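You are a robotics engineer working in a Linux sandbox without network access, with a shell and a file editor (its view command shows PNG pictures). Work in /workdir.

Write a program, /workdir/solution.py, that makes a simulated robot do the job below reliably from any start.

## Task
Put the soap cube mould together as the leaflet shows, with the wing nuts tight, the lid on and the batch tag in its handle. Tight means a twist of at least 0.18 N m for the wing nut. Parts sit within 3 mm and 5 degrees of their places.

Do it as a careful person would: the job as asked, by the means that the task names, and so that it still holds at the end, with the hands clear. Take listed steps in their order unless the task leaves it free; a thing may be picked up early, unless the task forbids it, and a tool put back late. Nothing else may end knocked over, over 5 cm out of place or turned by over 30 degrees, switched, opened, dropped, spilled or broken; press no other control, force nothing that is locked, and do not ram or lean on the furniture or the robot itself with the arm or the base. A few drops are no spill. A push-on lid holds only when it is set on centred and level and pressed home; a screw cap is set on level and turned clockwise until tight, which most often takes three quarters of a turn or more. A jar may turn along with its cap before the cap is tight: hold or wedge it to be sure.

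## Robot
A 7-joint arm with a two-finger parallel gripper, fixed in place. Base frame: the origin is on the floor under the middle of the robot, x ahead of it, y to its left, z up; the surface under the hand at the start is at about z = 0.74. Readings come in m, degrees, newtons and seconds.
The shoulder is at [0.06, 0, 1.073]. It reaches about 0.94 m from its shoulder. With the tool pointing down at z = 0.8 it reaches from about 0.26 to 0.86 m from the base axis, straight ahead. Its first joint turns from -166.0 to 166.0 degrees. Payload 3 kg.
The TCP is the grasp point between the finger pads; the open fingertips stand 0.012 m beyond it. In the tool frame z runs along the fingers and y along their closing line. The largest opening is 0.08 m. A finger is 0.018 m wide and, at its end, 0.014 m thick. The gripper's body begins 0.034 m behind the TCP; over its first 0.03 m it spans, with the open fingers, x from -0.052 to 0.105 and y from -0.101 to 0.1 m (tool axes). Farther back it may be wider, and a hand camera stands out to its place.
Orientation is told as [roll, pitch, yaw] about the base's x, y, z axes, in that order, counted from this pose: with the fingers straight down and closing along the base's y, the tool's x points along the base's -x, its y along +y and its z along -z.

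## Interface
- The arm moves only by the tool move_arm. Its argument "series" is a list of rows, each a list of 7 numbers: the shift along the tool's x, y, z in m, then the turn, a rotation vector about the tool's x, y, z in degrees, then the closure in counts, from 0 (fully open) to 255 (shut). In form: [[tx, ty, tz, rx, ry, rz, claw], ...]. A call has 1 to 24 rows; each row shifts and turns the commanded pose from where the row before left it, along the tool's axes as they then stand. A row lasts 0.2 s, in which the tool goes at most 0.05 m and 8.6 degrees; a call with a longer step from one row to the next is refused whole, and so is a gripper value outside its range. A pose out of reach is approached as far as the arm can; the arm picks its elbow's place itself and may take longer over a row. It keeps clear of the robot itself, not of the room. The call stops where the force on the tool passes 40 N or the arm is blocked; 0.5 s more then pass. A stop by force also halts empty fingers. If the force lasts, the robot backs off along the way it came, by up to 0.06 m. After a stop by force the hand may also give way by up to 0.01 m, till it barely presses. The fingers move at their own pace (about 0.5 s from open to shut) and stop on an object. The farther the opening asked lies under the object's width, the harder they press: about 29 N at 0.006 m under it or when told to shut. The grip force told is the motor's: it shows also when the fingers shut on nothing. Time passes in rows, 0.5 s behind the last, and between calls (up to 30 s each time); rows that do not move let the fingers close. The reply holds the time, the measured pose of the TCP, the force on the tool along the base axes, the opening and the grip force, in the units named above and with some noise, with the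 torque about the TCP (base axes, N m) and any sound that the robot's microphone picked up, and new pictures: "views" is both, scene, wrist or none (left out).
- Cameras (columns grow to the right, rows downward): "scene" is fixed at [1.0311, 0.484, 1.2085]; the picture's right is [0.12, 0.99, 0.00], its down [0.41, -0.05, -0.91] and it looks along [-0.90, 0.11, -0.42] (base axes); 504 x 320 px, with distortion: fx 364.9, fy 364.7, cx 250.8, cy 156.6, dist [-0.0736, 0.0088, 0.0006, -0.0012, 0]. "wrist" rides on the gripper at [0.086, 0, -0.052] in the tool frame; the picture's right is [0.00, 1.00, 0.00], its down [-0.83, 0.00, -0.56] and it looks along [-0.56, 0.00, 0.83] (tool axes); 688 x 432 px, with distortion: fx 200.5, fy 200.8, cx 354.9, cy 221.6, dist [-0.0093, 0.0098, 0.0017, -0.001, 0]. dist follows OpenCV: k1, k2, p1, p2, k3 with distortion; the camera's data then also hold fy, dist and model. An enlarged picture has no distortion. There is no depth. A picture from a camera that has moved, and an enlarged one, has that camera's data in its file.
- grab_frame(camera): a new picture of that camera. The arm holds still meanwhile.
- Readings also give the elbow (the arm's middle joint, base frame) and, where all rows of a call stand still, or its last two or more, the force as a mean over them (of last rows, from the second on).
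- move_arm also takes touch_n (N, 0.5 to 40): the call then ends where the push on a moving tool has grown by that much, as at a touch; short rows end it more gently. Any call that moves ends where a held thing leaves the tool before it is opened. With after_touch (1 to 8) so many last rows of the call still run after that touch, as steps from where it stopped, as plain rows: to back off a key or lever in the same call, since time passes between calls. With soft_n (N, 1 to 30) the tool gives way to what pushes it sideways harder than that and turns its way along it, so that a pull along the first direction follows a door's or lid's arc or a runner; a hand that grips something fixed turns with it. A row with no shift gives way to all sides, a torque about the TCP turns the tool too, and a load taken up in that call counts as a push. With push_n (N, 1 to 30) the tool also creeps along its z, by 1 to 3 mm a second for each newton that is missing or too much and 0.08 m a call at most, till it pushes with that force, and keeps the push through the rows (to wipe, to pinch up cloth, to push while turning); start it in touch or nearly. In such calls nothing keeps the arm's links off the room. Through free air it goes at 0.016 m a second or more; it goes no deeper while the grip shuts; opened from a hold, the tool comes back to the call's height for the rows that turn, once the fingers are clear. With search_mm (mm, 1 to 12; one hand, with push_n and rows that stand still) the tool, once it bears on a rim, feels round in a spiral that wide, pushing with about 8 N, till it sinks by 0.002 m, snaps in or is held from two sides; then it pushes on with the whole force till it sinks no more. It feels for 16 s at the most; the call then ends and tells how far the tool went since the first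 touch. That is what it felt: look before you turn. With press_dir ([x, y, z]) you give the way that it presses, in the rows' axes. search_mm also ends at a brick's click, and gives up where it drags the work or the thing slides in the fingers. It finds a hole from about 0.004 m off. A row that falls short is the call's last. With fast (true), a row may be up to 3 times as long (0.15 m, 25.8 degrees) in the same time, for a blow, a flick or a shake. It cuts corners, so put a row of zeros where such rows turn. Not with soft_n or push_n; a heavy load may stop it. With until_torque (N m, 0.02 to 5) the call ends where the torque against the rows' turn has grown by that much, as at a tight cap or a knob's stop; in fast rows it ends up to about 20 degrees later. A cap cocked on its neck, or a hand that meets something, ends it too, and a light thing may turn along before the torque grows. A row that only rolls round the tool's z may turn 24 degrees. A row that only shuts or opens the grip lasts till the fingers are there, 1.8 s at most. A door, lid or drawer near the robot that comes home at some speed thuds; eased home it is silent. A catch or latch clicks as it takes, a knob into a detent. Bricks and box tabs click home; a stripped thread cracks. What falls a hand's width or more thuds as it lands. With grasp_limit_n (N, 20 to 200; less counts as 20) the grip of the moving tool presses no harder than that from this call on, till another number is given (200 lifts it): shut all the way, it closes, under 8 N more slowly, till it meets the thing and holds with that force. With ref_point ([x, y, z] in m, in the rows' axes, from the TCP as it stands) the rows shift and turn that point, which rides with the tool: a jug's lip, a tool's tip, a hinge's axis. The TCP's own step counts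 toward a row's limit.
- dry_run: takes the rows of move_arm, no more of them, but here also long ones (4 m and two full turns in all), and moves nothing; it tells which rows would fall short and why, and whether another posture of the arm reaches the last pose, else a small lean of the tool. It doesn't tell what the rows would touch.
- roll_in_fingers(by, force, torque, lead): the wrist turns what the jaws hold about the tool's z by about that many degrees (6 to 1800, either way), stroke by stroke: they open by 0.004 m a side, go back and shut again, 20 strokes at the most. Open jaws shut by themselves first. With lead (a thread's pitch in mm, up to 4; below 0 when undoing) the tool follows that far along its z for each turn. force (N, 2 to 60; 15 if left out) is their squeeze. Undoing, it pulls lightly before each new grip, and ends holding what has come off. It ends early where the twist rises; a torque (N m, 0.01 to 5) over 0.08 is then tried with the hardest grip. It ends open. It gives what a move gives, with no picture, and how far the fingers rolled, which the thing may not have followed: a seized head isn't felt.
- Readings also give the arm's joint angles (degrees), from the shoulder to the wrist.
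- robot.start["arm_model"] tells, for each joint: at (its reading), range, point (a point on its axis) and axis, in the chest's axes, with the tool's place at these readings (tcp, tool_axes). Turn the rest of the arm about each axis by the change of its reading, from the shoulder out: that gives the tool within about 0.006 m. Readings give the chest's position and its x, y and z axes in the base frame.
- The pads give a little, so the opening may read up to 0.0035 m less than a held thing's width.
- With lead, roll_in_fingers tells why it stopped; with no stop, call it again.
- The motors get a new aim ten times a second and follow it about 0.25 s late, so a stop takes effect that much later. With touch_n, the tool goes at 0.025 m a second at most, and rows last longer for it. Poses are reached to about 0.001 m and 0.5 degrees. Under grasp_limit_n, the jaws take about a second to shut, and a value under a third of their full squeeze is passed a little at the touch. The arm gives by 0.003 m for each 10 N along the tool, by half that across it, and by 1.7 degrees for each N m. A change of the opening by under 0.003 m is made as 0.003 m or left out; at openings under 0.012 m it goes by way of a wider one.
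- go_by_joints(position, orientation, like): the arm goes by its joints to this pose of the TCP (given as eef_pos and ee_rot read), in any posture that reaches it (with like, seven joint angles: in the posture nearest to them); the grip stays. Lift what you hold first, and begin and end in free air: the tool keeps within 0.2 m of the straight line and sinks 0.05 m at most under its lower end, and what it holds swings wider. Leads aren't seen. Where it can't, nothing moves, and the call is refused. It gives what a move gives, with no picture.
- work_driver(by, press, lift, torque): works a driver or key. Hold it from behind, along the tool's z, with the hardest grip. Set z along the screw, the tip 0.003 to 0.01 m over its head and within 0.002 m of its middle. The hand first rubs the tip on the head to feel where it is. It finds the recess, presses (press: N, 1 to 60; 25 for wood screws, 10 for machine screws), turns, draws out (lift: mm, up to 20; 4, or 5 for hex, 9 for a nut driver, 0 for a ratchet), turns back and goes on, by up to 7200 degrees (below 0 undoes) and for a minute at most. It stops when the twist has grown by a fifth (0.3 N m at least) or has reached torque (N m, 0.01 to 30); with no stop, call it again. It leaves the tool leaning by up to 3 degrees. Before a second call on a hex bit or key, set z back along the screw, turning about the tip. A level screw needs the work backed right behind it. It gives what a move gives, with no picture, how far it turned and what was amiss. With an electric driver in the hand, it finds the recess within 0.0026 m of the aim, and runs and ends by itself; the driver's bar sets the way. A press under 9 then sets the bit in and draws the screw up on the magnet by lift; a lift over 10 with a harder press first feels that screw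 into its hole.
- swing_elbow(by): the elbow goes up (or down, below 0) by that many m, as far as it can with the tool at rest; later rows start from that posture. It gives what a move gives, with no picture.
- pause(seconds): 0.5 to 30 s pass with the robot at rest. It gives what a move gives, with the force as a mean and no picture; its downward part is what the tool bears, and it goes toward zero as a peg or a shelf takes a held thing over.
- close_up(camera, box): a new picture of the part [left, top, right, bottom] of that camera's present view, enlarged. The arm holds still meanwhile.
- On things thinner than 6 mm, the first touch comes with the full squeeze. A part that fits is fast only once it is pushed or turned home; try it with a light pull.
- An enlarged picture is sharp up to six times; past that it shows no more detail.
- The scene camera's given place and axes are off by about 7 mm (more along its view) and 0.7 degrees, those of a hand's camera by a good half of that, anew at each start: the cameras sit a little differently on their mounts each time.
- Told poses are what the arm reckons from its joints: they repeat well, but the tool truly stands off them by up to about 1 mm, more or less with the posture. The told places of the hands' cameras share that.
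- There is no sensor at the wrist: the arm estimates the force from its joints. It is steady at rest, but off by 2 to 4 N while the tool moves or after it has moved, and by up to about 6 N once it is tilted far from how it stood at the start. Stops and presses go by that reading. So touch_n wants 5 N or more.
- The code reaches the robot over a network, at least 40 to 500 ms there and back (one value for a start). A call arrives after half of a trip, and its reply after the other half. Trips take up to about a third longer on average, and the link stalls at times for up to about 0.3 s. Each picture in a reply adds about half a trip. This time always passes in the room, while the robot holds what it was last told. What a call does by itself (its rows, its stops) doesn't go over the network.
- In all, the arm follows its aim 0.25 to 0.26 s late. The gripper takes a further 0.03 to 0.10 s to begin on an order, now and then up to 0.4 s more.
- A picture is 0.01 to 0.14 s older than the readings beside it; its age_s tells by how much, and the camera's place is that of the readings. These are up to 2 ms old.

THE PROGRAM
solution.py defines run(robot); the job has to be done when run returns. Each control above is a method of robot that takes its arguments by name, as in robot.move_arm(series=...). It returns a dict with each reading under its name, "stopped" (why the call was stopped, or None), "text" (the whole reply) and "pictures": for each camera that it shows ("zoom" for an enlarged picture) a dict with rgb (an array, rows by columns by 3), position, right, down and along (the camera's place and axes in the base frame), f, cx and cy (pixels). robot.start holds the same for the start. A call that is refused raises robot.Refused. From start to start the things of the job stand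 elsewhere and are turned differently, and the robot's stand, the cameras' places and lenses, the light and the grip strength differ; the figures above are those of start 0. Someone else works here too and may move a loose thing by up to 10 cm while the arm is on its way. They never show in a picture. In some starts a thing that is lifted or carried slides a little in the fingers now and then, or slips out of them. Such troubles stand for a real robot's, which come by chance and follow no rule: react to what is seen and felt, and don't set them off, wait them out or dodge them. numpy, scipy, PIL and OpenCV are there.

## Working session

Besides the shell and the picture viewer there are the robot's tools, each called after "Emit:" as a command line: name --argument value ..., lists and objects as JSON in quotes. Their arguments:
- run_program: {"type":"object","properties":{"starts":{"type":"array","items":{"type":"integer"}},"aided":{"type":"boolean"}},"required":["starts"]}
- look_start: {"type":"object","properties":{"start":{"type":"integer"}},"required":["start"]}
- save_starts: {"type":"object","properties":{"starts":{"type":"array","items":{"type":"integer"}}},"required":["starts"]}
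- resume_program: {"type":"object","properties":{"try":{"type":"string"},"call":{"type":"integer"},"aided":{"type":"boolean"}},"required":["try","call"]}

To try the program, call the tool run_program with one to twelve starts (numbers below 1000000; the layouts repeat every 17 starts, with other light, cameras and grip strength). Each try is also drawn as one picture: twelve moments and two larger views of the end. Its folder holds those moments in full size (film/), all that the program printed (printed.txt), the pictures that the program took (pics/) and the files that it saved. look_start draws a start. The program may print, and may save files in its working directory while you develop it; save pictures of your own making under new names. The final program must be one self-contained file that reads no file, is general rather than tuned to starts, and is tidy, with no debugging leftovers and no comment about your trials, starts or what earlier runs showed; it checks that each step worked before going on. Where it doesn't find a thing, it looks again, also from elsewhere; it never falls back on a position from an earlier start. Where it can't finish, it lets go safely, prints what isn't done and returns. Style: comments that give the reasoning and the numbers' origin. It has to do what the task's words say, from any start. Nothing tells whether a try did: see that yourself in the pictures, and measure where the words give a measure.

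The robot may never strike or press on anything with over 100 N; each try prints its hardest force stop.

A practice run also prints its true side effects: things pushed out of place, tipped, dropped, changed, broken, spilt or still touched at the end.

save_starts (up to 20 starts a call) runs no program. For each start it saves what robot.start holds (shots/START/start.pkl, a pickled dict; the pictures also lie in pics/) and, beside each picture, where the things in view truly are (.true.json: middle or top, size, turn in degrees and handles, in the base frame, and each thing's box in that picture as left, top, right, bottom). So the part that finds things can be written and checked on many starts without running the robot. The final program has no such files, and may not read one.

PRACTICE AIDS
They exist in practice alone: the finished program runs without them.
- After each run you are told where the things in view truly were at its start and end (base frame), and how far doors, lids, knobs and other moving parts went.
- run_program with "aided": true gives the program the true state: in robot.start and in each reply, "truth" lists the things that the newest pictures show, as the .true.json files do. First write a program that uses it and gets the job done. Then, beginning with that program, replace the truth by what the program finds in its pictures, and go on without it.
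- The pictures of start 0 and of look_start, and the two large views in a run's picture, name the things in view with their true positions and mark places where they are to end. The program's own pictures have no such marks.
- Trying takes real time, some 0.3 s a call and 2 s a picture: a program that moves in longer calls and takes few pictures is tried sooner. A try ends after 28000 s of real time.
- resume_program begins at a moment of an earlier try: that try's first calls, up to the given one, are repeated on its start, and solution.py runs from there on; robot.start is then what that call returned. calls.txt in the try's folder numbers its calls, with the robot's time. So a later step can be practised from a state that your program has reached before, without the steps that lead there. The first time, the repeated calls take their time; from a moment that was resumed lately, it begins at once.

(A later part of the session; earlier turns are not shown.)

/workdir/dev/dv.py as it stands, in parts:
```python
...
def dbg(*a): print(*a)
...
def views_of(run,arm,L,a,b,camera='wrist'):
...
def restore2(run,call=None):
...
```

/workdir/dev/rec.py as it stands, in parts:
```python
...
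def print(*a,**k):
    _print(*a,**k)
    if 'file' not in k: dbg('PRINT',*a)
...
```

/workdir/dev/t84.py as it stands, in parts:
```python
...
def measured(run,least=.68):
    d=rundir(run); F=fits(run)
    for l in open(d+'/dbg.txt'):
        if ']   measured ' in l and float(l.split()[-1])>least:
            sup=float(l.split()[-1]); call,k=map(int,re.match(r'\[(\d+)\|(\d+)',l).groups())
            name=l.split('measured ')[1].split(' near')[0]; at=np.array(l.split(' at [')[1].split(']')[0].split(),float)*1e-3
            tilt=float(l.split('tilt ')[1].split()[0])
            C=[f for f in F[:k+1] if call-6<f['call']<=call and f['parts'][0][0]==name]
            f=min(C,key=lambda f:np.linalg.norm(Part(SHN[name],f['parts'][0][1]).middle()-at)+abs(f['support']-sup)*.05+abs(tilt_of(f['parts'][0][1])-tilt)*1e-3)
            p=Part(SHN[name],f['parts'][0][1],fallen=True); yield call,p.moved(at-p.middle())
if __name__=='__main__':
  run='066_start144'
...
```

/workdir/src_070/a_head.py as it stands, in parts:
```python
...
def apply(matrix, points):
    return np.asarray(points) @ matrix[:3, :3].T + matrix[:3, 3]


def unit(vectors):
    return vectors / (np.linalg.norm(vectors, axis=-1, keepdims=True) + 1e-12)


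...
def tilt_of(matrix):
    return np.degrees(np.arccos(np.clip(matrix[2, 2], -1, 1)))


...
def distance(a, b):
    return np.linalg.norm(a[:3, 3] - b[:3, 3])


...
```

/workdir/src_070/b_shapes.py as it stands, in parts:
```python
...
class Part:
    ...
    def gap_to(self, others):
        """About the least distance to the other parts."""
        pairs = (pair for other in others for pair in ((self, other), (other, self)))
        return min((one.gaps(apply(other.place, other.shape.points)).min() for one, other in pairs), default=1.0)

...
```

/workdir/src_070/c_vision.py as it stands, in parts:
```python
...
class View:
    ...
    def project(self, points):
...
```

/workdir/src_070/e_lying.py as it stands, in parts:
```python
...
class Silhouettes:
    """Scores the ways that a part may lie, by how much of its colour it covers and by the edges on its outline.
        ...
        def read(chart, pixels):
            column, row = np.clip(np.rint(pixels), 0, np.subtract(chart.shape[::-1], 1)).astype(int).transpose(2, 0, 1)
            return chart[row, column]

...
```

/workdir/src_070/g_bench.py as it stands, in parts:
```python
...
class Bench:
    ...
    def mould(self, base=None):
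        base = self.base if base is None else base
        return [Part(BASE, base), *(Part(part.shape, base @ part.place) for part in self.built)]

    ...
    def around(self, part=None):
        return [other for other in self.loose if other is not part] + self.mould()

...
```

```bash
cd /workdir && sed -n 1,206p src/g_bench.py; cat dev/dv.py
```

```text
# ------------------------------------------------------------------------------ keeping track of things

KIT = {LONG_WALL: 2, LID: 1, BAR: 2, TAG: 1, SHORT_DIVIDER: 4, SHORT_WALL: 2, LONG_DIVIDER: 2, NUT: 4}
DROPPED_IN = [shape for shape in KIT if shape is not NUT]
# The kit is laid out along the base, mostly in front of it. The search takes in the table's whole length.
FIELD_MIDDLE, FIELD = shift(y=-0.05), (0.66, 0.32)


def levels_of(shape):
    """Where a part may stand, over the mat. A bar lies on its rests or on the other bar; any may be off the mat."""
    return (REST_HEIGHT, REST_HEIGHT + BAR_HEIGHT * MM, 0, -MAT_THICKNESS) if shape is BAR else (0, -MAT_THICKNESS)


def away_from(points, spots):
    """Whether points lie over 60 mm from all these spots. Farther off, a close look at a spot may cut a part off."""
    return np.all([np.linalg.norm((points - spot)[..., :2], axis=-1) > 0.06 for spot in spots], axis=0)


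class Bench:
    """What is known of the things on the table, and the looks that keep that up to date."""

    def __init__(self, arm):
        self.arm, self.base, self.mat = arm, None, None
        self.white = np.full(3, 160.0)  # a usual white, until the liner has been seen
        self.loose = []  # parts on the table, in the robot's frame
        self.built = []  # parts in the mould, in the base's frame
        self.fixtures = []  # the table, the mat, and the racks and rests on it
        self.snags = []  # where the fingers have met something
        self.left_at = []  # where the hand has last left or lost a part
        self.table, self.ground, self.rounds = None, None, 0

    def mould(self, base=None):
        base = self.base if base is None else base
        return [Part(BASE, base), *(Part(part.shape, base @ part.place) for part in self.built)]

    def outline(self):
        return apply(self.base, BASE.corners())

    def around(self, part=None):
        return [other for other in self.loose if other is not part] + self.mould()

    def obstacles(self):
        return self.fixtures + self.snags + self.around()

    def note_snag(self, tool, opening):
        """Keeps later plans from putting a finger where one has met something."""
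        self.snags.append(Part(SNAG, tool @ shift(y=opening / 2 + 0.007)))

    def look_down(self, point, yaw, away=0.36):
        """A wide view from straight above a point, or none if the arm can't get there."""
        arm = self.arm
        try:
            arm.travel(arm.viewpoint(point, yaw, away, lean=20, slant=0))
        except Trouble:
            return []
        corners = [(i * 0.7 * away, j * 1.1 * away, 0) for i in (-1, 1) for j in (-1, 1)]
        return [arm.look(apply(standing(point, yaw), corners))]

    def find_base(self):
        """The scene camera says roughly where the base is; failing that, the hand camera looks where that one aims."""
        arm = self.arm
        level = TABLE + MAT_THICKNESS + BASE_HEIGHT * MM
        in_reach, scene = shift(*arm.shoulder[:2], level), View(arm.lenses['scene'], arm.room_camera)
        aim = arm.bearing(scene.ground(scene.centre, level))
        overviews = (view for bearing in (aim - 10, aim - 35, aim)
                     for view in self.look_down(apply(in_reach @ turn('z', bearing), (0.6, 0, 0)), bearing, 0.42))
        for overview in itertools.chain([scene], overviews):
            # That camera aims at the base or a little to its left; farther left are the shelves.
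            guesses = (guess for guess in LevelMap([overview], in_reach, (0.9, 0.9)).guesses(BASE, self.white, 0.2)
                       if -70 < wrap(arm.bearing(guess[:3, 3]) - aim) < 20)
            for guess in itertools.islice(guesses, 2):
                views = self.look_down(guess[:3, 3], arm.bearing(guess[:3, 3])) or [overview]
                for place in itertools.islice(LevelMap(views, guess, (0.25, 0.25)).guesses(BASE, self.white, 0.2), 1):
                    fit = fit_part(Part(BASE, place), views, spread=(0.01, 0.01, 0.01, 1, 1, 2),
                                   search=(0.008, 0.008, 0.012, 0, 0, 2))
                    dbg('base', guess[:3, 3] * 1e3, yaw_of(guess), fit.place[:3, 3] * 1e3, yaw_of(fit.place), fit.support)
                    if fit.support > 0.6:
                        # Both ways round are alike; its y is taken to point away from the robot.
                        across = arm.bearing(place[:3, 3]) - 90
                        self.base = standing(fit.place[:3, 3], across + wrap(yaw_of(fit.place) - across, 180))
                        return
        raise Trouble('the base was not found')

    def calibrate(self):
        """Six views of the base, turned and leaning against each other, show how the hand camera sits."""
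        arm, views = self.arm, []
        for yaw, lean, slant in ((0, 0, 20), (0, 20, 0), (90, -20, 42), (90, 0, 20), (180, 20, 0), (180, 0, 20)):
            with contextlib.suppress(Trouble):
                arm.travel(arm.viewpoint(self.base[:3, 3], yaw_of(self.base) + yaw, 0.26, lean, slant))
                views.append(arm.look(self.outline()))
        base, arm.mount = calibrate(views, self.base, arm.mount)
        self.base = upright(base)
        self.mat = raised(self.base, -BASE_HEIGHT * MM)
        arm.surroundings = [Part(SURROUNDINGS, self.mat)]
        liner = apply(self.base, np.outer(np.linspace(-0.08, 0.08, 21), (1, 0, 0)))
        self.white = np.median([view.sample(view.project(liner)[None]) for view in views], axis=(0, 1, 2))
        fit = sight_base(arm.look_from_room(apply(self.base, 1.4 * BASE.corners())), self.base)
        dbg('room camera', mmdeg(to_step(inv(self.base) @ fit.place)), fit.support, self.white)
        if fit.support > 0.4:
            arm.room_camera = self.base @ inv(fit.place) @ arm.room_camera

    def find_mould(self):
        """Finds the mould again, which someone may have pushed. It is known by its long walls, if it has any."""
        looks = (self.look_down(self.base[:3, 3], yaw_of(self.base) + yaw, 0.4) for yaw in (90, 45, 135))
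        views = next(filter(None, looks), [])
        marks = [part for part in self.built if part.shape is LONG_WALL] or [Part(BASE, np.eye(4))]
        chart = LevelMap(views, raised(self.base, TOP_FACES[marks[0].shape][0] * MM), (0.32, 0.28))
        places = itertools.islice(chart.guesses(marks[0].shape, self.white), 3)
        guesses = [place @ way @ inv(mark.place) for place in places for way in BOTH_WAYS for mark in marks]
        spread, search = (0.005, 0.005, 0.001, 0.15, 0.15, 2), (0.008, 0.008, 0, 0, 0, 2)
        fits = [Fit(views, [Freedom(self.mould(base), spread, search)])
                for base in [self.base, *guesses] if abs(wrap(yaw_of(base) - yaw_of(self.base))) < 90]
        best = max(fits, key=lambda fit: fit.support)
        dbg('  mould again', mmdeg(to_step(inv(self.base) @ best.place)), [round(fit.support, 2) for fit in fits])
        if best.support < 0.4:
            raise Trouble('the mould was not found again')
        self.base = standing((*best.place[:2, 3], self.base[2, 3]), yaw_of(best.place))

    def look_round(self):
        """A row of views along the table. Every other round is taken from between and beyond the last one's places."""
        self.rounds += 1
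        if self.rounds % 2:
            xs, y = (-0.36, -0.18, 0, 0.18, 0.36), -0.07
        else:
            xs, y = (-0.42, -0.27, -0.09, 0.09, 0.27, 0.45), -0.11
        return [view for x in xs for view in self.look_down(apply(self.mat, (x, y, 0)), yaw_of(self.mat) + 90)]

    def missing(self, shape):
        return KIT[shape] - sum(part.shape is shape for part in self.built + self.loose)

    def inset(self, points):
        """How far points lie within the table's edges and before the leaflet, which stands 70 mm behind the base."""
        x, y, _ = apply(inv(self.mat), points).T
        return np.min([0.62 - abs(x), 0.16 - y, apply(inv(self.table.place), points).T[1]], axis=0)

    def on_table(self, points):
        return self.inset(points) > 0

    def find_standing(self, shape, views):
        for level in levels_of(shape):
            floor = raised(self.mat @ FIELD_MIDDLE, level)
            yield from find_parts(shape, views, floor, FIELD, self.white, self.around())

    def find_lying(self, shape, views, seen=()):
        """The boxes in which a part may lie any way round, away from the spots already seen; the likeliest first."""
        silhouettes = Silhouettes(shape, views, self.white, self.around())
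        return silhouettes.places(lambda middles: self.on_table(middles) & away_from(middles, seen))

    def is_still_there(self, part, views):
        return part.fallen or fit_standing(part, nearest_views(views, part.place, 2), self.around(part)).support > 0.5

    def first_survey(self):
        """Finds the parts as they were laid out, and with them their racks and rests."""
        views = self.look_round()
        mat, self.table = find_mat_and_table(views, self.mat @ FIELD_MIDDLE, FIELD, self.white)
        self.fixtures = [mat, self.table]
        for shape in DROPPED_IN:
            for part in itertools.islice(self.find_standing(shape, views), KIT[shape]):
                self.loose.append(part)
                foot = raised(part.place, self.mat[2, 3] - part.place[2, 3])
                if shape in RACKS:
                    self.fixtures.append(Part(RACKS[shape], foot))
                elif shape is BAR:
                    self.fixtures += [Part(BAR_REST, foot @ shift(x)) for x in (-0.04, 0.04)]
        dbg('survey', len(views), 'views, missing', [shape.name for shape in KIT if self.missing(shape)])
        if any(map(self.missing, DROPPED_IN)):
            self.survey()

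    def survey(self, with_nuts=False):
        """Checks the known parts and searches for the others. Nuts are only looked for once they are wanted."""
        views = []
        for _ in range(2):
            views += self.look_round()
            self.follow_mat(views)
            self.loose = [part for part in self.loose if part.shape is not NUT and self.is_still_there(part, views)]
            for shape in filter(self.missing, DROPPED_IN):
                self.search(shape, views)
            if with_nuts:
                self.search_nuts(views)
            dbg('survey', len(views), 'views, missing', [shape.name for shape in KIT if self.missing(shape)])
            if not any(map(self.missing, KIT if with_nuts else DROPPED_IN)):
                return

    def search(self, shape, views):
        """Looks closely wherever a missing part may be: where one seems to stand, where the hand left it, where
        there is most of its colour, and at the mould, on whose walls a wall's colour doesn't show."""
        stands = [part.middle() for part in itertools.islice(self.find_standing(shape, views), self.missing(shape))]
        left_at = [np.r_[spot[:2], self.mat[2, 3]] for spot in self.left_at]
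        seen, doubtful = [], []
        coloured = (Part(shape, next(self.find_lying(shape, views, seen))).middle() for _ in range(3))
        for spot in itertools.chain(stands, left_at, coloured, [self.base[:3, 3]]):
            if self.on_table(spot) and away_from(spot, seen):
                seen.append(spot)
                part, support = self.measure(shape, spot)
                # A true fit finds 0.7 of the edges or more, unless other things cover much; a false one up to 0.6.
                if support > 0.68:
                    self.loose.append(part)
                elif support > 0.55:
                    doubtful.append((support, part))
            if not self.missing(shape):
                return
        if doubtful:
            self.loose.append(max(doubtful, key=lambda entry: entry[0])[1])

import sys,pickle,glob,json,time,os
for f in sorted(glob.glob('/workdir/src/*.py')): exec(compile(open(f).read(),f,'exec'))
from PIL import Image, ImageDraw
np.set_printoptions(precision=2,suppress=True,linewidth=170)
MT=pose((.086,-.0016,-.0518),Rotation.from_matrix(np.array([[0,1,0],[-.827,0,-.5622],[-.5622,0,.827]]).T).as_matrix())
def overlay(view,things,others=(),scale=2,crop=False,hand=False,gain=1.):
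    im=cv2.resize(np.clip(view.rgb*gain,0,255).astype(np.uint8),None,fx=scale,fy=scale,interpolation=cv2.INTER_CUBIC)
    if hand and len(view.hand):
        u,v=np.meshgrid(np.arange(0,view.extent[0],4),np.arange(0,view.extent[1],4)); uv=np.c_[u.ravel(),v.ravel()]
        P=apply(view.camera,np.c_[(uv-view.centre)/view.focal,np.ones(len(uv))])
        for q in uv[view.hidden(P,view.hand)]: cv2.circle(im,tuple(int(a) for a in (q+.5)*scale),1,(255,0,255),-1)
    e=Edges(view,things,others,.001) if things else None
    if e is not None and len(e.points):
        g,w=e.match(np.zeros(len(e.points)),np.hypot(1,.4*MM/e.pixel_size))
        for p,n,ww in zip(e.pixels,e.normals,w):
            t=np.array([n[1],-n[0]])*2.5/scale; a=((p-t+.5)*scale-.5)*16; b=((p+t+.5)*scale-.5)*16
            cv2.line(im,tuple(int(x) for x in a),tuple(int(x) for x in b),(0,255,0) if ww>.5 else (255,255,0) if ww>.15 else (255,0,0),1,cv2.LINE_AA,4)
        if crop:
            lo=np.maximum((e.pixels.min(0)-15)*scale,0).astype(int); hi=((e.pixels.max(0)+15)*scale).astype(int); im=im[lo[1]:hi[1],lo[0]:hi[0]]
    return im
def sheet(ims,out='/workdir/m1.png',width=1500,labels=None):
    x=y=h=0; pos=[]
    for i in ims:
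        if x+i.shape[1]>width and x>0: x=0;y+=h+3;h=0
        pos.append((x,y)); x+=i.shape[1]+3; h=max(h,i.shape[0])
    W=Image.new('RGB',(max(p[0]+i.shape[1] for p,i in zip(pos,ims)),y+h)); d=ImageDraw.Draw(W)
    for k,(p,i) in enumerate(zip(pos,ims)):
        W.paste(Image.fromarray(np.ascontiguousarray(i).astype(np.uint8)),p)
        if labels: d.text((p[0]+2,p[1]+2),str(labels[k]),fill=(255,255,0))
    W.save(out)
def mmdeg(step): return np.array(step)*[1e3,1e3,1e3,1,1,1]
def dbg(*a): print(*a)
def load(run,idx):
    "picture dict of call idx in a run folder"
    f=glob.glob(f'/workdir/runs/{run}/pics/{idx:03d}_*.json')[-1]; d=json.load(open(f)); d['rgb']=np.array(Image.open(f[:-5]+'.png').convert('RGB')); return d
def zooms(run): return [int(os.path.basename(f)[:3]) for f in sorted(glob.glob(f'/workdir/runs/{run}/pics/*_zoom.json'))]
def pics(run): return [int(os.path.basename(f)[:3]) for f in sorted(glob.glob(f'/workdir/runs/{run}/pics/*.json'))]
SHN={s.name:s for s in (BASE,LONG_WALL,SHORT_WALL,LONG_DIVIDER,SHORT_DIVIDER,BAR,LID,TAG,NUT)}
def rundir(run): return sorted(glob.glob(f'/workdir/runs/{run}*'))[0]
def nth(run,k):
    f=sorted(glob.glob(rundir(run)+'/pics/*_zoom.json'),key=lambda f:int(os.path.basename(f).split('_')[0]))[k]; d=json.load(open(f)); d['rgb']=np.array(Image.open(f[:-5]+'.png').convert('RGB')); return d
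def fits(run): return pickle.load(open(rundir(run)+'/fits.pkl','rb'))
def refit(run,k):
    "views, freedoms, others of a recorded fit"
    f=fits(run)[k]; P=[Part(SHN[n],p) for n,p in f['parts']]; V=[View(nth(run,o),c,t,op) for o,c,t,op in f['views']]
    return V,[Freedom([P[i] for i in idx],sp,se,pv,None if v is None else V[v]) for idx,sp,se,pv,v,_ in f['freedoms']],[Part(SHN[n],p) for n,p in f['others']]
def show_fit(fit,scale=1.5,gain=1.2,crop=False):
    return [overlay(v,[Part(p.shape,fit.place_of(p,v)) for p in fit.parts],fit.others,scale=scale,gain=gain,crop=crop) for v in fit.views]
SURVEY={s:(f'013_start{s}' if s in (1,2,5,6,7) else f'014_start{s}') for s in range(17)}
def survey(s):
    run=SURVEY[s]; d=pickle.load(open(rundir(run)+'/survey.pkl','rb'))
    d['views']=[View(nth(run,o),c,t,op) for o,t,c,op in d['views']]; return d
SH={'long mould wall':LONG_WALL,'short mould wall':SHORT_WALL,'long divider':LONG_DIVIDER,'short divider':SHORT_DIVIDER,'clamp bar':BAR,'mould lid':LID,'batch tag':TAG,'wing nut':NUT}
def true_parts(s):
    th={}
    for t in survey_truth(s): th[(t['name'],tuple(t['centre']))]=t
    for c in ('scene','wrist'):
        for t in json.load(open(f'/workdir/shots/{s}/pics/000_{c}.true.json'))['things']: th[(t['name'],tuple(t['centre']))]=t
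    out=[]
    for t in th.values():
        if t['name'] in SH:
            sh=SH[t['name']]; p=Part(sh,standing(np.array(t['centre'])-(0,0,sh.size[2]/2),t['yaw']-(90 if sh is BAR else 0))); p.t=t
            if not any(q.shape is sh and distance(q.place,p.place)<.003 for q in out): out.append(p)
    return out
def survey_truth(s): return pickle.load(open(rundir(SURVEY[s])+'/survey.pkl','rb'))['truth']
class _R: pass
def restore(run,call):
    "arm, bench (as saved at that call) and the call log"
    d=rundir(run); L=pickle.load(open(d+'/rec.pkl','rb')); r=_R(); r.start=L[0][2]
    for p,sh in zip(('wrist','scene'),((432,688,3),(320,504,3))): r.start['pictures'][p]['rgb']=np.zeros(sh)
    arm=Arm(r); s=pickle.loads(pickle.load(open(d+'/states.pkl','rb'))[call]); arm.mount,arm.room_camera=s['mount'],s['room']
    bench=Bench(arm); bench.base=s['base']; bench.mat=raised(s['base'],-.02); bench.white=s['white']; bench.built=[Part(SHN[n],p,q) for n,p,q in s['built']]; bench.loose=[Part(SHN[n],p) for n,p in s['loose']]
    return arm,bench,L
def views_of(run,arm,L,a,b,camera='wrist'):
    out=[]; w=.08
    for i,(n,k,r) in enumerate(L[:b+1]):
        w=r.get('gripper_width',w)
        if i>=a and n=='close_up' and k['camera']==camera:
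            p=nth(run,r['pictures']['zoom']['ordinal'])
            if camera=='wrist': t=told_camera(p)@inv(arm.told_mount); out.append(View(p,t@arm.mount,t,w))
            else: out.append(View(p,arm.room_camera))
    return out

def add_fixtures(run,arm,bench,L):
    S=pickle.load(open(rundir(run)+'/states.pkl','rb')); k=min(S); s=pickle.loads(S[k]); V=views_of(run,arm,L,0,k)
    if len(V)>40 or not s['built']==[]: pass
    V=[v for v in V if abs(tilt_of(v.tool@DOWN)-20)<1 and v.eye[2]>1.09][-5:] if not s['built'] else V
    floor=raised(s['base'],-.02); bench.mat=floor
    mat,bench.table=find_mat_and_table(V,floor@FIELD_MIDDLE,FIELD,bench.white); bench.fixtures=[mat,bench.table]
    for n,p in s['loose']:
        sh=SHN[n]; foot=raised(p,floor[2,3]-p[2,3])
        if sh in RACKS: bench.fixtures.append(Part(RACKS[sh],foot))
        elif sh is BAR: bench.fixtures+=[Part(BAR_REST,foot@shift(x)) for x in (-.04,.04)]
def restore2(run,call=None):
    "with the saved fixtures; call = last state at or before it"
    S=pickle.load(open(rundir(run)+'/states.pkl','rb')); k=max(c for c in S if call is None or c<=call); arm,bench,L=restore(run,k); s=pickle.loads(S[k])
    for p,f in zip(bench.loose,s['fallen']): p.fallen=f
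    for n,size,p in s['fixtures']:
        sh=TABLE_SLAB if n=='table' else BAR_REST if n=='rest' else next(r for r in RACKS.values() if abs(r.size[0]-size[0])<.001) if n=='rack' else draw_plain(n,size/MM,25)
        bench.fixtures.append(Part(sh,p))
    bench.table=bench.fixtures[1]
    return arm,bench,L
```

```bash
cd /workdir && cat src/h_build.py src/z_run.py
```

```text
# ------------------------------------------------------------------------- parts that drop into place

class Builder:
    """Takes the parts that drop into their seats, and puts them there."""
    TOUCH = 10       # N; the force reading wanders by up to 4 N in a move
    HOME = 2.2 * MM  # the task allows 3 mm, and the height of a part's end is measured to about 0.8 mm
    # A part that catches is lifted a little and let down again, off by these (mm, mm, degrees). The arm
    # meets a pose to about 0.5 mm, which is about the play; along a thin plate the cameras can be 1.5 mm off.
    NUDGES = np.concatenate([size * np.array((
        (0, 0, 0), (0, 0, 0), (0, 0, 0), (0, 1, 0), (0, -1, 0), (1, 0, 0), (-1, 0, 0), (0, 0, 0.6), (0, 0, -0.6),
        (1, 1, 0), (-1, -1, 0), (1, -1, 0), (-1, 1, 0))) for size in ((0.7, 0.7, 0.7), (1.6, 1, 1))])
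    # On the studs' ledge a part has 1.1 mm of play, twice that under it. Slid to and fro (mm along it, across it
    # and down, at 3 N a mm) it finds the way; the grip's give takes up half of such a stroke.
    ZIGZAG = ((0, 0, -1), (0, 2.5, -2), (0, -2.5, -2.5), (1.5, 2.5, -3), (1.5, -2.5, -3.5), (-1.5, 2.5, -4),
              (-1.5, -2.5, -4.5), (0, 0, -5))

    def __init__(self, arm, bench):
        self.arm, self.bench = arm, bench
        self.doubted = set()  # the kinds of part that seemed shifted, and have been searched for since

    def put_in(self, seat, again):
        """On a second try the seat is looked at first: the part may have slipped out of the fingers over it."""
        arm, bench = self.arm, self.bench
        part = None
        if again:
            at_seat = max((bench.base @ seat.place @ way @ DOWN for way in BOTH_WAYS), key=arm.wrist_room)
            arm.travel(arm.overhead(at_seat))
            part = self.take_home(seat, bench.see_in_seat(seat))
            if part is None:
                bench.survey()
        part = part or self.take_home(seat, self.fetch(seat))
        if part is None:
            raise Trouble(f'the {seat.shape.name} has not stayed in its seat')
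        foot = standing((*part.place[:2, 3], seat.place[2, 3]), yaw_of(part.place))
        bench.built.append(Part(seat.shape, foot, seat.place))

    def take_home(self, seat, seen):
        """Grips a part that is seen to hang in its guides, and takes it the rest of the way.

        Returns it once it is home; None if there is none to be had there.
        """
        arm, bench = self.arm, self.bench
        for _ in range(4):
            if seen is None or seat.height_of(seen.place) < self.HOME:
                return seen
            part = Part(seat.shape, bench.base @ seen.place, fallen=True)
            target = bench.base @ bench.target(seat)
            planned = plan(arm, part, HOLDS[seat.shape], target, BOTH_WAYS[:1], 0, bench.obstacles())
            if not planned:
                return None
            grasp, way = planned
            dbg('===== again', seat.shape.name, 'grasp', round(grasp.along * 1e3), grasp.pitch, grasp.roll, grasp.height * 1e3)
            self.close_on(part, grasp)
            if not arm.holds(grasp.width):
                arm.release()
                return None
            seen = self.insert(seat, way, *bench.see_in_hand(seat.shape, inv(grasp.tool)))
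        raise Trouble(f'the {seat.shape.name} hangs in its guides')

    def fetch(self, seat):
        """Takes a part from the table to its seat. Returns what is seen in the seat afterwards."""
        bench = self.bench
        if seat.shape is LONG_WALL:
            self.make_room()
        # The fingers that reach past a bar's foot come to stand on the short wall, so it may be let go 7 mm early.
        target = raised(bench.base @ bench.target(seat), 0.007 if seat.shape is BAR else 0)

        def effort(part):
            """The upper of two goes first, then a fallen one, then one that needn't turn round, then the nearest."""
            swing = min(abs(wrap(yaw_of(target @ way) - yaw_of(part.place))) for way in seat.ways)
            on_top = any(other.stands_over(part.middle(), 0) and other.middle()[2] < part.middle()[2] for other in like)
            return not on_top, not part.fallen, swing > 120, distance(part.place, target)

        like = [part for part in bench.loose if part.shape is seat.shape]
        if not like:
            raise Trouble(f'no {seat.shape.name} was found')
        part = min(like, key=effort)
        bench.loose.remove(part)
        hold, moves = HOLDS[seat.shape], 0
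        while not (planned := plan(self.arm, part, hold, target, seat.ways, seat.entry, bench.obstacles())):
            moves += 1
            if moves > 4:
                raise Trouble(f'no grasp on the {seat.shape.name} serves at its seat')
            part = self.rearrange(part)
        grasp, way = planned
        dbg('=====', seat.shape.name, 'grasp', round(grasp.along * 1e3), grasp.pitch, grasp.roll, grasp.height * 1e3, 'yaw', round(tool_yaw(grasp.at(part))), 'way', yaw_of(way), 'fallen' * part.fallen, 't', self.arm.reply['t'])
        self.take(part, grasp)
        over_seat = raised(bench.target(seat), seat.entry + 0.02) @ way
        return self.insert(seat, way, *bench.bring(seat.shape, inv(grasp.tool), over_seat))

    def make_room(self):
        """Beside a standing wall the hand can't get down to a bar, so such a bar is first laid across the other one."""
        arm, bench = self.arm, self.bench
        walls = [Part(seat.shape, bench.base @ seat.place) for seat in WALLS_AND_DIVIDERS if seat.shape is LONG_WALL]
        bars = [part for part in bench.loose if part.shape is BAR]
        shut_in = [bar for bar in bars if not any(grasps_on(arm, bar, HOLDS[BAR], walls))]
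        if len(shut_in) != 1 or len(bars) != 2:
            return
        bar, lower = shut_in[0], next(part for part in bars if part not in shut_in)
        # 7 mm off the middle, it is still well balanced, and the fingers pass the lower bar nearer to its own middle.
        target = lower.place @ shift(z=BAR_HEIGHT * MM) @ turn('z', 90) @ shift(0.007)
        bench.loose.remove(bar)
        planned = not lower.fallen and plan(arm, bar, HOLDS[BAR], target, BOTH_WAYS, 0, bench.obstacles())
        if not planned:
            bench.loose.append(self.rearrange(bar))
            return
        grasp, way = planned
        dbg('===== make room', round(grasp.along * 1e3), grasp.pitch, grasp.roll, grasp.height * 1e3)
        self.take(bar, grasp)
        tool = target @ way @ grasp.tool
        arm.travel(raised(tool, 0.015))
        arm.check_load(BAR)
        arm.move(raised(tool, -2 * MM), speed=0.025, touch_n=6)
        arm.release()
        bench.loose.append(Part(BAR, target @ way))

    def plan_lay_out(self, part):
        """How to take a part as it lies to the free end of the table.

        Lying on a face, it can only be pinched by its edges. It is left with its top over the table's edge, where
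        the fingers get at both faces. A wall, bar or lid that is the right way up is set on its foot. Any other
        is let go leaning by 30 degrees, so that it falls on a face.
        Returns the part as a box, the grasp, the tool's pose for setting it down, and whether it is then slid out.
        """
        bench, shape = self.bench, part.shape
        for quarter, box, hold in boxes_of(part):
            on_face = quarter[2, 1] == 1 and shape is not BAR
            stays = on_face or quarter[2, 2] == 1 and shape not in RACKS
            yard = bench.table.place @ shift(max(0.07, box.shape.size[0] / 2 + 0.008), 0.035 if on_face else 0.09)
            if shape is LONG_WALL:
                # There are only 0.23 m between mat and counter, so it lies askew, with one end off the table.
                yard = bench.table.place @ standing((0.086, 0.006 if on_face else 0.025, 0), 7)
            # The plan leaves 12 mm under the part, which may slide or swivel in the fingers.
            target = yard @ shift(z=0.012) @ (turn('z', 180) if stays else turn('x', -30))
            ways = BOTH_WAYS[:1] if on_face else BOTH_WAYS
            if planned := plan(self.arm, box, hold, target, ways, 0.03, bench.obstacles()):
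                grasp, way = planned
                dbg('===== lay out', shape.name, 'on face', on_face, 'stays', stays, 'grasp', round(grasp.along * 1e3), grasp.pitch, grasp.roll, grasp.height * 1e3, 'yaw', round(tool_yaw(grasp.at(box))))
                return box, grasp, target @ way @ grasp.tool, on_face and shape is not LONG_WALL
        return None

    def lay_out(self, box, grasp, setting, slide_out):
        arm, bench = self.arm, self.bench
        self.take(box, grasp, by_edges=grasp.flat)
        arm.travel(raised(setting, 0.03), setting)
        arm.move(raised(setting, -0.018), speed=0.012, touch_n=6)
        dbg('  set down', mmdeg(to_step(inv(setting) @ arm.tool)), arm.force, arm.opening * 1e3)
        arm.move(raised(arm.aim, MM))  # or the fingertips would scrape the table as they open
        arm.release()
        if slide_out:
            # Now that it lies flat, it is pinched afresh and slid out till its middle is 5 mm from the edge.
            arm.move(raised(setting, -0.019), speed=0.006, touch_n=5)
            arm.move(raised(arm.aim, 0.5 * MM))
            arm.grip(grasp.opening, gently=True)
            dbg('  pinched', arm.opening * 1e3, arm.force, arm.tool[2, 3] * 1e3)
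            arm.move(shift(*-0.03 * bench.table.place[:3, 1]) @ arm.aim, speed=0.03, rest=1)
            arm.release()
        arm.move(arm.aim @ shift(z=-0.03), speed=0.05)
        return (setting @ inv(grasp.tool))[:3, 3]

    def plan_drag(self, part):
        """The shortest slide that leaves a part level with room for a grasp, and the tool's pose on its top."""
        arm, bench, obstacles = self.arm, self.bench, self.bench.obstacles()
        _, box, hold = next(boxes_of(part))
        plain_hold = hold._replace(highers=hold.highers[-1:], rolls=(0,))
        dip = min(part.gap_to(obstacles), 0) - 2 * MM  # as measured, it may dip into what it lies on
        top = [apply(box.place, box.shape.size * (along, 0, 1)) for along in (0, 0.2, -0.2, 0.4, -0.4)]
        presses = [standing(point, yaw) @ turn('y', lean) @ shift(-np.sign(lean) * FINGER_SIDE, 0, FINGER_END) @ DOWN
                   for point, lean, yaw in itertools.product(top, (0, 12, -12, 24, -24, 36, -36), range(0, 360, 15))]
        presses = [tool for tool in presses if hand_clear(tool, 0, obstacles, MM) and arm.reaches(tool)]
        ways = [turn('z', yaw_of(box.place) + way)[:3, 0] for way in range(0, 360, 15)]
        safe_inset = min(0.05, bench.inset(part.middle()) - 0.004)

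        @functools.lru_cache(None)
        def lying(way, steps):
            return levelled(box.moved(0.004 * steps * ways[way]), bench.grounds(), obstacles)

        @functools.lru_cache(None)
        def passes(way, steps):
            slide = 0.004 * steps * ways[way]
            return not steps or (passes(way, steps - 1) and bench.inset(part.middle() + slide) > safe_inset
                                 and (part.moved(slide).gap_to(obstacles) > dip or lying(way, steps) is not None))

        def serves(way, steps):
            return (passes(way, steps) and lying(way, steps) is not None and is_borne(lying(way, steps), obstacles)
                    and any(grasps_on(arm, lying(way, steps), plain_hold, obstacles)))

        for least, way in itertools.product(range(3, 48, 2), range(len(ways))) if presses else ():
            if serves(way, least):
                # It goes up to 12 mm farther than it has to.
                steps = next(steps for steps in range(least + 3, 0, -1) if serves(way, steps))
                slides = np.outer(np.linspace(0.004, 0.004 * steps, 5), ways[way])
                for tool in presses:
                    path = [shift(*slide) @ tool for slide in slides]
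                    if all(hand_clear(each, 0, obstacles, MM) for each in path) and arm.reaches(path[-1]):
                        dbg('===== drag', part.shape.name, 'by', slides[-1] * 1e3, 'lean', tilt_of(tool @ DOWN), 'yaw', tool_yaw(tool), 'at', apply(inv(box.place), tool[:3, 3]) * 1e3)
                        return tool, slides[-1]
        return None

    def drag(self, tool, slide):
        """Slides a part along under the shut fingers, whose rubber holds it better than the ground does."""
        arm = self.arm
        arm.travel(arm.within_reach(raised(tool, 0.07)), tool)
        arm.jaws(0)
        arm.move(raised(tool, -0.005), speed=0.015, touch_n=6)
        dbg('  on top', mmdeg(to_step(inv(tool) @ arm.tool)), arm.force)
        arm.move(*[arm.aim] * 5, shift(*slide) @ arm.aim, speed=0.04, push_n=7)  # the push takes a second to build up
        dbg('  dragged', (arm.tool[:3, 3] - tool[:3, 3]) * 1e3, arm.force)
        arm.aim = arm.tool
        arm.move(arm.within_reach(arm.aim @ shift(z=-0.04)), touch_n=self.TOUCH)

    def rearrange(self, part):
        """Moves a part that no grasp takes to its seat as it lies. Returns it as it is found afterwards."""
        if planned := self.plan_lay_out(part):
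            spot = self.lay_out(*planned)
        elif planned := self.plan_drag(part):
            self.drag(*planned)
            spot = part.middle() + planned[1]
        else:
            raise Trouble(f'the hand finds no room at the {part.shape.name}')
        self.bench.left_at = [spot]
        found, support = self.bench.measure(part.shape, spot)
        if support < 0.6:
            raise Trouble(f'the {part.shape.name} is not where it was moved to')
        return found

    def look_again(self, part, grasp):
        """A last look, from over everything and beside the part: seen edge on, a plate doesn't show where it ends."""
        arm, tool = self.arm, grasp.at(part)
        above = raised(tool, self.bench.mat[2, 3] + 0.13 - tool[2, 3])
        lookouts = (shift(*side * part.place[:3, 1]) @ above for side in (-0.05, 0.05))
        arm.travel(arm.within_reach(min(lookouts, key=lambda each: abs(arm.spare_reach(each) - arm.EASY_SPARE))), tool)
        arm.jaws(0.05)
        fit = fit_standing(part, [arm.look(part.corners())], self.bench.around())
        dbg('  part ', mmdeg(fit.freedoms[0].step), fit.support, fit.cross_support, len(fit.weights))
        shifted = fit.cross_support < 0.66 and part.shape not in self.doubted
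        if shifted or fit.support < 0.6 or abs(wrap(yaw_of(fit.place) - yaw_of(part.place))) > 90:
            self.doubted.add(part.shape)
            raise Trouble(f'the {part.shape.name} is not where it was')
        part.place = upright(fit.place)

    def close_on(self, part, grasp, by_edges=False):
        """Grips a part. For a pinch by its edges the fingers go on by up to 4.5 mm, till they meet the ground."""
        arm, tool = self.arm, grasp.at(part)
        before = arm.within_reach(tool @ shift(z=-0.025))
        if part.fallen:
            arm.travel(arm.overhead(before), tool)
        # A part that is to lean with the hand has its top off the middle between the jaws until they shut.
        arm.jaws(grasp.opening + (0 if grasp.flat or part.fallen else 0.08 * np.sin(np.radians(abs(grasp.roll)))))
        above = arm.within_reach(raised(before, 0.045))
        # The room round a fallen part is less well known, so there the whole way down ends at a touch.
        stopped = arm.move(above, before, **({'touch_n': 1.5 * self.TOUCH} if part.fallen else {}))
        if stopped or arm.move(tool, speed=0.025, touch_n=self.TOUCH, rest=1) and distance(arm.tool, tool) > 2 * MM:
            self.bench.note_snag(tool, grasp.opening)
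            raise Trouble(f'the fingers met something beside the {part.shape.name}')
        if by_edges:
            arm.move(arm.within_reach(tool @ shift(z=4.5 * MM)), speed=0.006, touch_n=5)
            dbg('  at ground', mmdeg(to_step(inv(tool) @ arm.tool)), arm.force)
        arm.grip(grasp.opening, gently=by_edges)

    def take(self, part, grasp, by_edges=False):
        """Grips a part and lifts it clear."""
        arm = self.arm
        if not part.fallen:
            self.look_again(part, grasp)
        self.close_on(part, grasp, by_edges)
        on_way_up = (part.moved((0, 0, z)) for z in np.arange(0.015, 0.06, 0.004))
        if part.fallen and any(lifted.gap_to(self.bench.mould()) < -2 * MM for lifted in on_way_up):
            # It lies partly under a bar, and is first drawn out.
            outward = turn('z', heading(part.middle() - self.bench.base[:3, 3]))[:3, 0]
            arm.move(arm.within_reach(shift(*0.04 * outward) @ raised(arm.aim, 0.003)), touch_n=self.TOUCH)
        # A plate comes out of its rack the way that it leans.
        tool = grasp.at(part)
        held = tool @ inv(grasp.tool)
        up = (held if part.shape in RACKS and tilt_of(held) < 20 else np.eye(4))[:3, 2]
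        arm.move(arm.within_reach(shift(*0.025 * up) @ arm.aim), speed=0.04)
        dbg('  lifted', arm.opening * 1e3, arm.force, arm.torque)
        if not arm.holds(grasp.width, 3 * MM if by_edges else 0):
            raise Trouble(f'the fingers missed the {part.shape.name}')
        if abs(tool[2, 1]) > 0.5:
            # The hand is turned upright before it goes over anything.
            arm.rise()
            arm.travel(arm.within_reach(tool_pose(arm.aim[:3, 3], tool_yaw(tool))))

    def insert(self, seat, way, base, in_hand):
        """Lowers the held part into its seat and lets go. Returns what is seen in the seat then.

        A part that catches at one end swivels between the pads under less force than the arm can feel.
        So it first goes slowly a little way into its guides, and goes on once both ends are seen to be in.
        """
        arm, bench = self.arm, self.bench

        def lowest():
            """How low the part can go, if fingers that reach past its foot are to keep off what it will stand on."""
            return 1.2 * MM - apply(inv(in_hand), FINGER_CORNERS)[:, 2].min()

        def tool_over(height, nudge):
            off = standing((nudge[0] * MM, nudge[1] * MM, max(height, lowest())), nudge[2])
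            return base @ bench.target(seat) @ off @ way @ inv(in_hand)

        def higher_end():
            return seat.height_of(inv(base) @ arm.tool @ in_hand)

        for nudge in self.NUDGES:
            height = min(higher_end(), seat.entry)
            inside = height < seat.past + 0.003
            start = min(height + 0.003, seat.past) if inside else height + 0.003
            arm.move(arm.within_reach(tool_over(start, nudge)), speed=0.06, touch_n=2 * self.TOUCH, rest=1)
            if inside:
                # A stop takes effect 0.25 s late, so the last of the way is slow.
                if not arm.move(tool_over(0.004, nudge), speed=0.025, touch_n=self.TOUCH):
                    arm.move(tool_over(-0.003, nudge), speed=0.01, touch_n=self.TOUCH)
            elif abs(height - seat.ledge) < 0.003:
                zigzag = (tool_over(seat.ledge + z * MM, np.add(nudge, (x, y, 0))) for x, y, z in self.ZIGZAG)
                arm.move(*zigzag, speed=0.007, rest=1)
            else:
                arm.move(tool_over(seat.past, nudge), speed=0.012, touch_n=self.TOUCH)
            base, in_hand = bench.see_in_hand(seat.shape, in_hand)
            dbg('  down ', nudge, mmdeg(to_step(inv(base @ bench.target(seat) @ way) @ arm.tool @ in_hand)), arm.force, 'lowest', lowest() * 1e3)
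            if higher_end() < max(lowest(), 0) + self.HOME:
                arm.release()
                arm.move(arm.within_reach(raised(arm.aim, 0.03)), arm.overhead(arm.aim), rest=1)
                return bench.see_in_seat(seat)
        arm.move(arm.within_reach(raised(arm.aim, seat.entry + 0.01 - higher_end())), speed=0.05)
        raise Trouble(f'the {seat.shape.name} would not go in')


# ------------------------------------------------------------------------------------------- the job

TRIES = 8  # at one seat, each after a new look at everything


def let_go(arm):
    """Puts what the hand holds back where it came from, and takes the hand up."""
    if arm.load is not None:
        taken_at, _ = arm.load
        if arm.opening > arm.EMPTY:
            with contextlib.suppress(Trouble):
                arm.travel(arm.overhead(taken_at), taken_at)
                if not arm.move(arm.within_reach(raised(taken_at, 0.025)), touch_n=15):
                    arm.move(raised(taken_at, -0.003), speed=0.02, touch_n=8)
        arm.release()
    if arm.aim[2, 3] < TABLE + 0.12:
        arm.move(arm.within_reach(arm.aim @ shift(z=-0.025)), speed=0.06)
    arm.rise()


def work(arm, bench, todo):
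    builder, nut_fitter = Builder(arm, bench), NutFitter(arm, bench)
    failures = 0
    while todo:
        seat = todo[0]
        try:
            if bench.table is None:
                bench.find_base()
                bench.calibrate()
                bench.first_survey()
            elif failures:
                let_go(arm)
                bench.find_mould()
            dbg(save_state(arm, bench, todo))
            (nut_fitter if seat.shape is NUT else builder).put_in(seat, again=failures > 0)
        except Trouble as trouble:
            failures += 1
            if failures >= TRIES:
                raise
            print(f'{trouble}; looking again')
            if arm.load is not None:
                taken_at, _ = arm.load
                bench.left_at = [arm.tool[:3, 3], taken_at[:3, 3]]
        else:
            failures = 0
            arm.barred.clear()
            bench.snags.clear()
            bench.left_at.clear()
            todo.pop(0)


def run(robot):
    arm = Arm(robot)
    bench = Bench(arm)
    todo = [*WALLS_AND_DIVIDERS, *BARS, *NUTS, *LID_AND_TAG]
    try:
        arm.unhook()
        work(arm, bench, todo)
    except Exception as trouble:  # whatever it is, the hand still has to let go safely
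        dbg(_tb.format_exc()[-900:] if not isinstance(trouble, Trouble) else '')
        print(f'Stopped: {trouble}. Not done: {", ".join(seat.shape.name for seat in todo)}.')
    with contextlib.suppress(Trouble):
        let_go(arm)
```

```bash
cd /workdir && cat > dev/t90.py <<'EOF'
import sys
src=open('/workdir/dev/t84.py').read().split("if __name__")[0]
exec(src)
def share(self, place):
    middle = place @ self.shape.middle
    num=den=0
    for view, cover, _ in self.charts:
        areas = np.maximum(self.normals @ middle[:3,:3].T @ unit(view.eye - middle[:3,3]), 0)
        px=view.project(apply(middle,self.points))
        c,r=np.clip(np.rint(px),0,np.subtract(cover.shape[::-1],1)).astype(int).T
        num+=cover[r,c]@areas; den+=areas.sum()
    return num/den
def job(run):
    out=[]
    try:
        M=list(measured(run,.55))
    except Exception as e:
        return [f'{run} ERR {e}']
    for call,part in M:
        try:
            arm,bench,L=restore2(run,call)
            V=views_of(run,arm,L,call-25,call)[-3:]
            # drop from 'loose' the nearest like part (the one being worked)
            known=[p for p in bench.around() if not (p.shape is part.shape and p in bench.loose and distance(p.place,part.place)<.02)]
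            S=Silhouettes(part.shape,V,bench.white,bench.mould())
            gap=part.gap_to(bench.fixtures+known)
            out.append(f'{run} {call} {part.shape.name:14s} at {(part.middle()*1e3).round()} tilt {tilt_of(part.place):.0f} share {share(S,part.place):.2f} gap {gap*1e3:.1f}')
        except Exception as e:
            out.append(f'{run} {call} ERR {e!r}')
    return out
if __name__=='__main__':
    from multiprocessing import Pool
    runs=[os.path.basename(d) for d in sorted(glob.glob('/workdir/runs/0[67]*')) if glob.glob(d+'/pics/*_zoom.png') and os.path.exists(d+'/dbg.txt') and 'measured' in open(d+'/dbg.txt').read()]
    with Pool(4) as p:
        for o in p.imap(job,runs): print('\n'.join(o),flush=True)
EOF
nproc; timeout 550 python3 dev/t90.py; grep -n "def gap_to" -A22 src/*.py
```

```text
2
067_start143 43 ERR KeyError('wrist')
068_start144 44 ERR KeyError('wrist')
068_start144 62 ERR KeyError('wrist')
068_start144 79 ERR KeyError('wrist')
068_start144 131 ERR KeyError('wrist')
068_start144 162 ERR KeyError('wrist')
069_start165 85 clamp bar      at [215. 486. 764.] tilt 0 share 0.85 gap 0.9
069_start167 267 short divider  at [349. 651. 772.] tilt 0 share 0.06 gap -4.9
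069_start168 241 long divider   at [403. 710. 772.] tilt 0 share 0.66 gap -4.6
069_start169 154 short wall     at [571. 606. 774.] tilt 0 share 0.67 gap 0.6
069_start169 334 short divider  at [441. 613. 778.] tilt 6 share 0.13 gap -5.2
070_start0 133 long wall      at [ -2. 545. 779.] tilt 2 share 0.80 gap 0.5
070_start0 311 short divider  at [351. 604. 772.] tilt 0 share 0.04 gap -5.0
070_start1 128 long wall      at [-92. 460. 760.] tilt 90 share 0.66 gap 0.5
070_start1 154 long wall      at [672. 359. 750.] tilt 90 share 0.84 gap 0.4
070_start1 180 long wall      at [671. 357. 751.] tilt 90 share 0.81 gap 0.5
070_start1 392 short divider  at [386. 557. 771.] tilt 0 share 0.03 gap -5.3
070_start1 1431 batch tag      at [246. 607. 829.] tilt 92 share 0.82 gap 0.4
070_start1 1462 batch tag      at [657. 356. 742.] tilt 90 share 0.85 gap 0.6
070_start10 84 clamp bar      at [154. 586. 763.] tilt 0 share 0.88 gap 0.5
070_start10 144 long wall      at [-126.  615.  775.] tilt 0 share 0.58 gap 0.3
070_start10 445 short divider  at [419. 758. 777.] tilt 159 share -0.44 gap -2.1
070_start10 487 short divider  at [418. 763. 770.] tilt 154 share -0.50 gap -1.2
070_start10 542 short divider  at [471. 762. 773.] tilt 154 share -0.49 gap -1.8
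070_start10 562 short divider  at [429. 763. 769.] tilt 159 share -0.43 gap -1.8
070_start10 731 clamp bar      at [157. 532. 773.] tilt 0 share 0.82 gap 12.4
070_start10 893 clamp bar      at [157. 532. 773.] tilt 0 share 0.82 gap 12.7
070_start10 1052 clamp bar      at [157. 532. 773.] tilt 0 share 0.82 gap 12.8
070_start11 323 long divider   at [457. 654. 777.] tilt 5 share 0.70 gap -5.1
070_start11 460 short divider  at [517. 686. 784.] tilt 149 share -0.50 gap -5.3
070_start11 470 short divider  at [179. 616. 821.] tilt 11 share 0.38 gap -0.7
070_start11 1382 lid            at [-113.  678.  766.] tilt 0 share 0.50 gap 5.9
070_start13 159 short wall     at [519. 655. 775.] tilt 0 share 0.59 gap 0.9
070_start13 393 short divider  at [473. 655. 772.] tilt 0 share 0.12 gap -5.0
070_start13 1109 lid            at [-159.  673.  768.] tilt 0 share 0.52 gap 6.6
070_start13 1179 batch tag      at [534. 511. 757.] tilt 106 share 0.76 gap 0.5
070_start13 1210 batch tag      at [661. 457. 742.] tilt 90 share 0.77 gap 0.7
070_start15 115 long wall      at [ 12. 606. 779.] tilt 90 share 0.54 gap -4.6
070_start15 126 clamp bar      at [115. 432. 776.] tilt 9 share 0.74 gap 7.2
070_start15 155 long wall      at [618. 357. 750.] tilt 90 share 0.79 gap 0.3
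070_start15 438 short divider  at [418. 710. 761.] tilt 152 share -0.50 gap -5.2
070_start15 494 short divider  at [425. 711. 767.] tilt 25 share -0.50 gap -4.2
070_start15 546 short divider  at [415. 565. 771.] tilt 0 share 0.03 gap -5.0
070_start15 556 short divider  at [412. 715. 767.] tilt 26 share -0.50 gap -2.4
070_start15 566 short divider  at [370. 710. 767.] tilt 157 share -0.50 gap -4.3
070_start15 1491 batch tag      at [477. 456. 774.] tilt 8 share -0.01 gap -4.2
070_start15 1534 batch tag      at [490. 479. 757.] tilt 107 share 0.75 gap 0.2
070_start15 1551 batch tag      at [496. 485. 750.] tilt 90 share 0.74 gap -1.1
070_start15 1569 batch tag      at [502. 488. 750.] tilt 91 share 0.77 gap -0.0
070_start15 1587 batch tag      at [502. 488. 751.] tilt 91 share 0.76 gap 0.2
070_start15 1605 batch tag      at [515. 489. 750.] tilt 91 share 0.77 gap 0.2
070_start15 1641 batch tag      at [515. 489. 750.] tilt 90 share 0.78 gap 0.3
070_start15 1672 batch tag      at [602. 356. 741.] tilt 90 share 0.79 gap 0.2
070_start16 100 long wall      at [-150.  581.  765.] tilt 76 share 0.57 gap 0.6
070_start16 136 long wall      at [579. 668. 848.] tilt 109 share 0.01 gap -6.5
070_start16 247 long wall      at [546. 753. 771.] tilt 156 share -0.11 gap -5.6
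070_start16 303 long wall      at [543. 732. 772.] tilt 57 share -0.13 gap -3.1
070_start16 364 long wall      at [366. 613. 844.] tilt 88 share -0.04 gap -3.3
070_start3 130 long wall      at [-211.  469.  774.] tilt 0 share 0.45 gap 0.9
070_start3 200 short wall     at [468. 606. 774.] tilt 0 share 0.60 gap 0.9
070_start3 383 short divider  at [340. 609. 772.] tilt 0 share 0.11 gap -4.7
070_start3 1451 batch tag      at [322. 606. 762.] tilt 90 share 0.77 gap 0.6
070_start3 1482 batch tag      at [608. 407. 741.] tilt 90 share 0.78 gap 0.6
070_start4 170 short wall     at [411. 569. 776.] tilt 23 share 0.57 gap -3.4
070_start4 217 short wall     at [402. 571. 780.] tilt 34 share 0.30 gap -1.8
070_start4 237 short wall     at [402. 571. 779.] tilt 33 share 0.39 gap -2.8
070_start4 247 short wall     at [397. 571. 776.] tilt 18 share 0.47 gap -2.6
070_start4 308 short divider  at [365. 546. 767.] tilt 83 share 0.60 gap -0.3
070_start4 318 short divider  at [341. 547. 773.] tilt 9 share -0.02 gap -4.9
070_start4 338 short divider  at [367. 546. 767.] tilt 74 share 0.56 gap -3.0
070_start4 358 short divider  at [365. 546. 764.] tilt 92 share 0.60 gap -0.8
070_start4 378 short divider  at [ 99. 522. 787.] tilt 165 share -0.50 gap -2.8
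070_start4 388 short wall     at [425. 570. 768.] tilt 90 share 0.86 gap -2.1
070_start4 419 short wall     at [613. 357. 747.] tilt 90 share 0.86 gap 0.5
070_start4 569 short divider  at [455. 542. 752.] tilt 89 share 0.58 gap 1.1
070_start4 587 short divider  at [366. 581. 764.] tilt 90 share 0.52 gap -1.3
070_start4 618 short divider  at [613. 357. 743.] tilt 90 share 0.37 gap 0.6
070_start4 662 short divider  at [475. 537. 752.] tilt 90 share 0.47 gap -0.7
070_start4 693 short divider  at [613. 357. 743.] tilt 90 share 0.37 gap 0.7
070_start4 768 short divider  at [301. 547. 772.] tilt 0 share 0.10 gap -4.9
070_start4 832 short divider  at [340. 547. 772.] tilt 8 share 0.05 gap -4.9
070_start4 1654 batch tag      at [493. 430. 782.] tilt 11 share 0.13 gap -5.4
070_start5 100 long wall      at [-188.  547.  768.] tilt 69 share 0.72 gap 0.2
070_start5 160 long wall      at [-221.  545.  767.] tilt 70 share 0.78 gap 0.3
070_start5 187 long wall      at [660. 355. 751.] tilt 90 share 0.87 gap 0.3
070_start5 455 short divider  at [411. 564. 778.] tilt 6 share 0.35 gap -5.1
070_start5 1326 batch tag      at [516. 445. 774.] tilt 0 share 0.20 gap -4.2
070_start8 259 short divider  at [286. 641. 772.] tilt 0 share 0.01 gap -4.8
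070_start9 104 long wall      at [131. 700. 762.] tilt 95 share 0.54 gap -0.0
070_start9 125 long wall      at [125. 711. 772.] tilt 57 share 0.61 gap -0.4
070_start9 147 long wall      at [135. 728. 761.] tilt 90 share 0.84 gap 0.7
070_start9 169 long wall      at [146. 738. 761.] tilt 90 share 0.79 gap 1.2
070_start9 199 long wall      at [592.  50. 751.] tilt 91 share 0.81 gap -0.0
070_start9 235 long wall      at [592.  50. 751.] tilt 91 share 0.81 gap 0.0
070_start9 265 long wall      at [592.  50. 752.] tilt 89 share 0.85 gap 0.2
070_start9 518 short divider  at [679. 443. 781.] tilt 162 share -0.50 gap -2.4
070_start9 570 short divider  at [681. 428. 779.] tilt 160 share -0.50 gap -3.2
070_start9 625 short divider  at [684. 429. 773.] tilt 159 share -0.50 gap -5.0
070_start9 1438 lid            at [238. 826. 768.] tilt 0 share 0.45 gap 6.6
070_start9 1507 batch tag      at [548. 211. 775.] tilt 6 share 0.23 gap -4.5
src/b_shapes.py:292:    def gap_to(self, others):
src/b_shapes.py-293-        """About the least distance to the other parts."""
src/b_shapes.py-294-        pairs = (pair for other in others for pair in ((self, other), (other, self)))
src/b_shapes.py-295-        return min((one.gaps(apply(other.place, other.shape.points)).min() for one, other in pairs), default=1.0)
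src/b_shapes.py-296-
src/b_shapes.py-297-    def is_among(self, others):
src/b_shapes.py-298-        """Whether it is one of the others over again. That shows in no gap, as the two then share all their edges."""
src/b_shapes.py-299-        return any(other.shape is self.shape and np.linalg.norm(self.middle() - other.middle()) < 5 * MM
src/b_shapes.py-300-                   for other in others)
src/b_shapes.py-301-
src/b_shapes.py-302-    def moved(self, slide):
src/b_shapes.py-303-        return Part(self.shape, shift(*slide) @ self.place, fallen=True)
```

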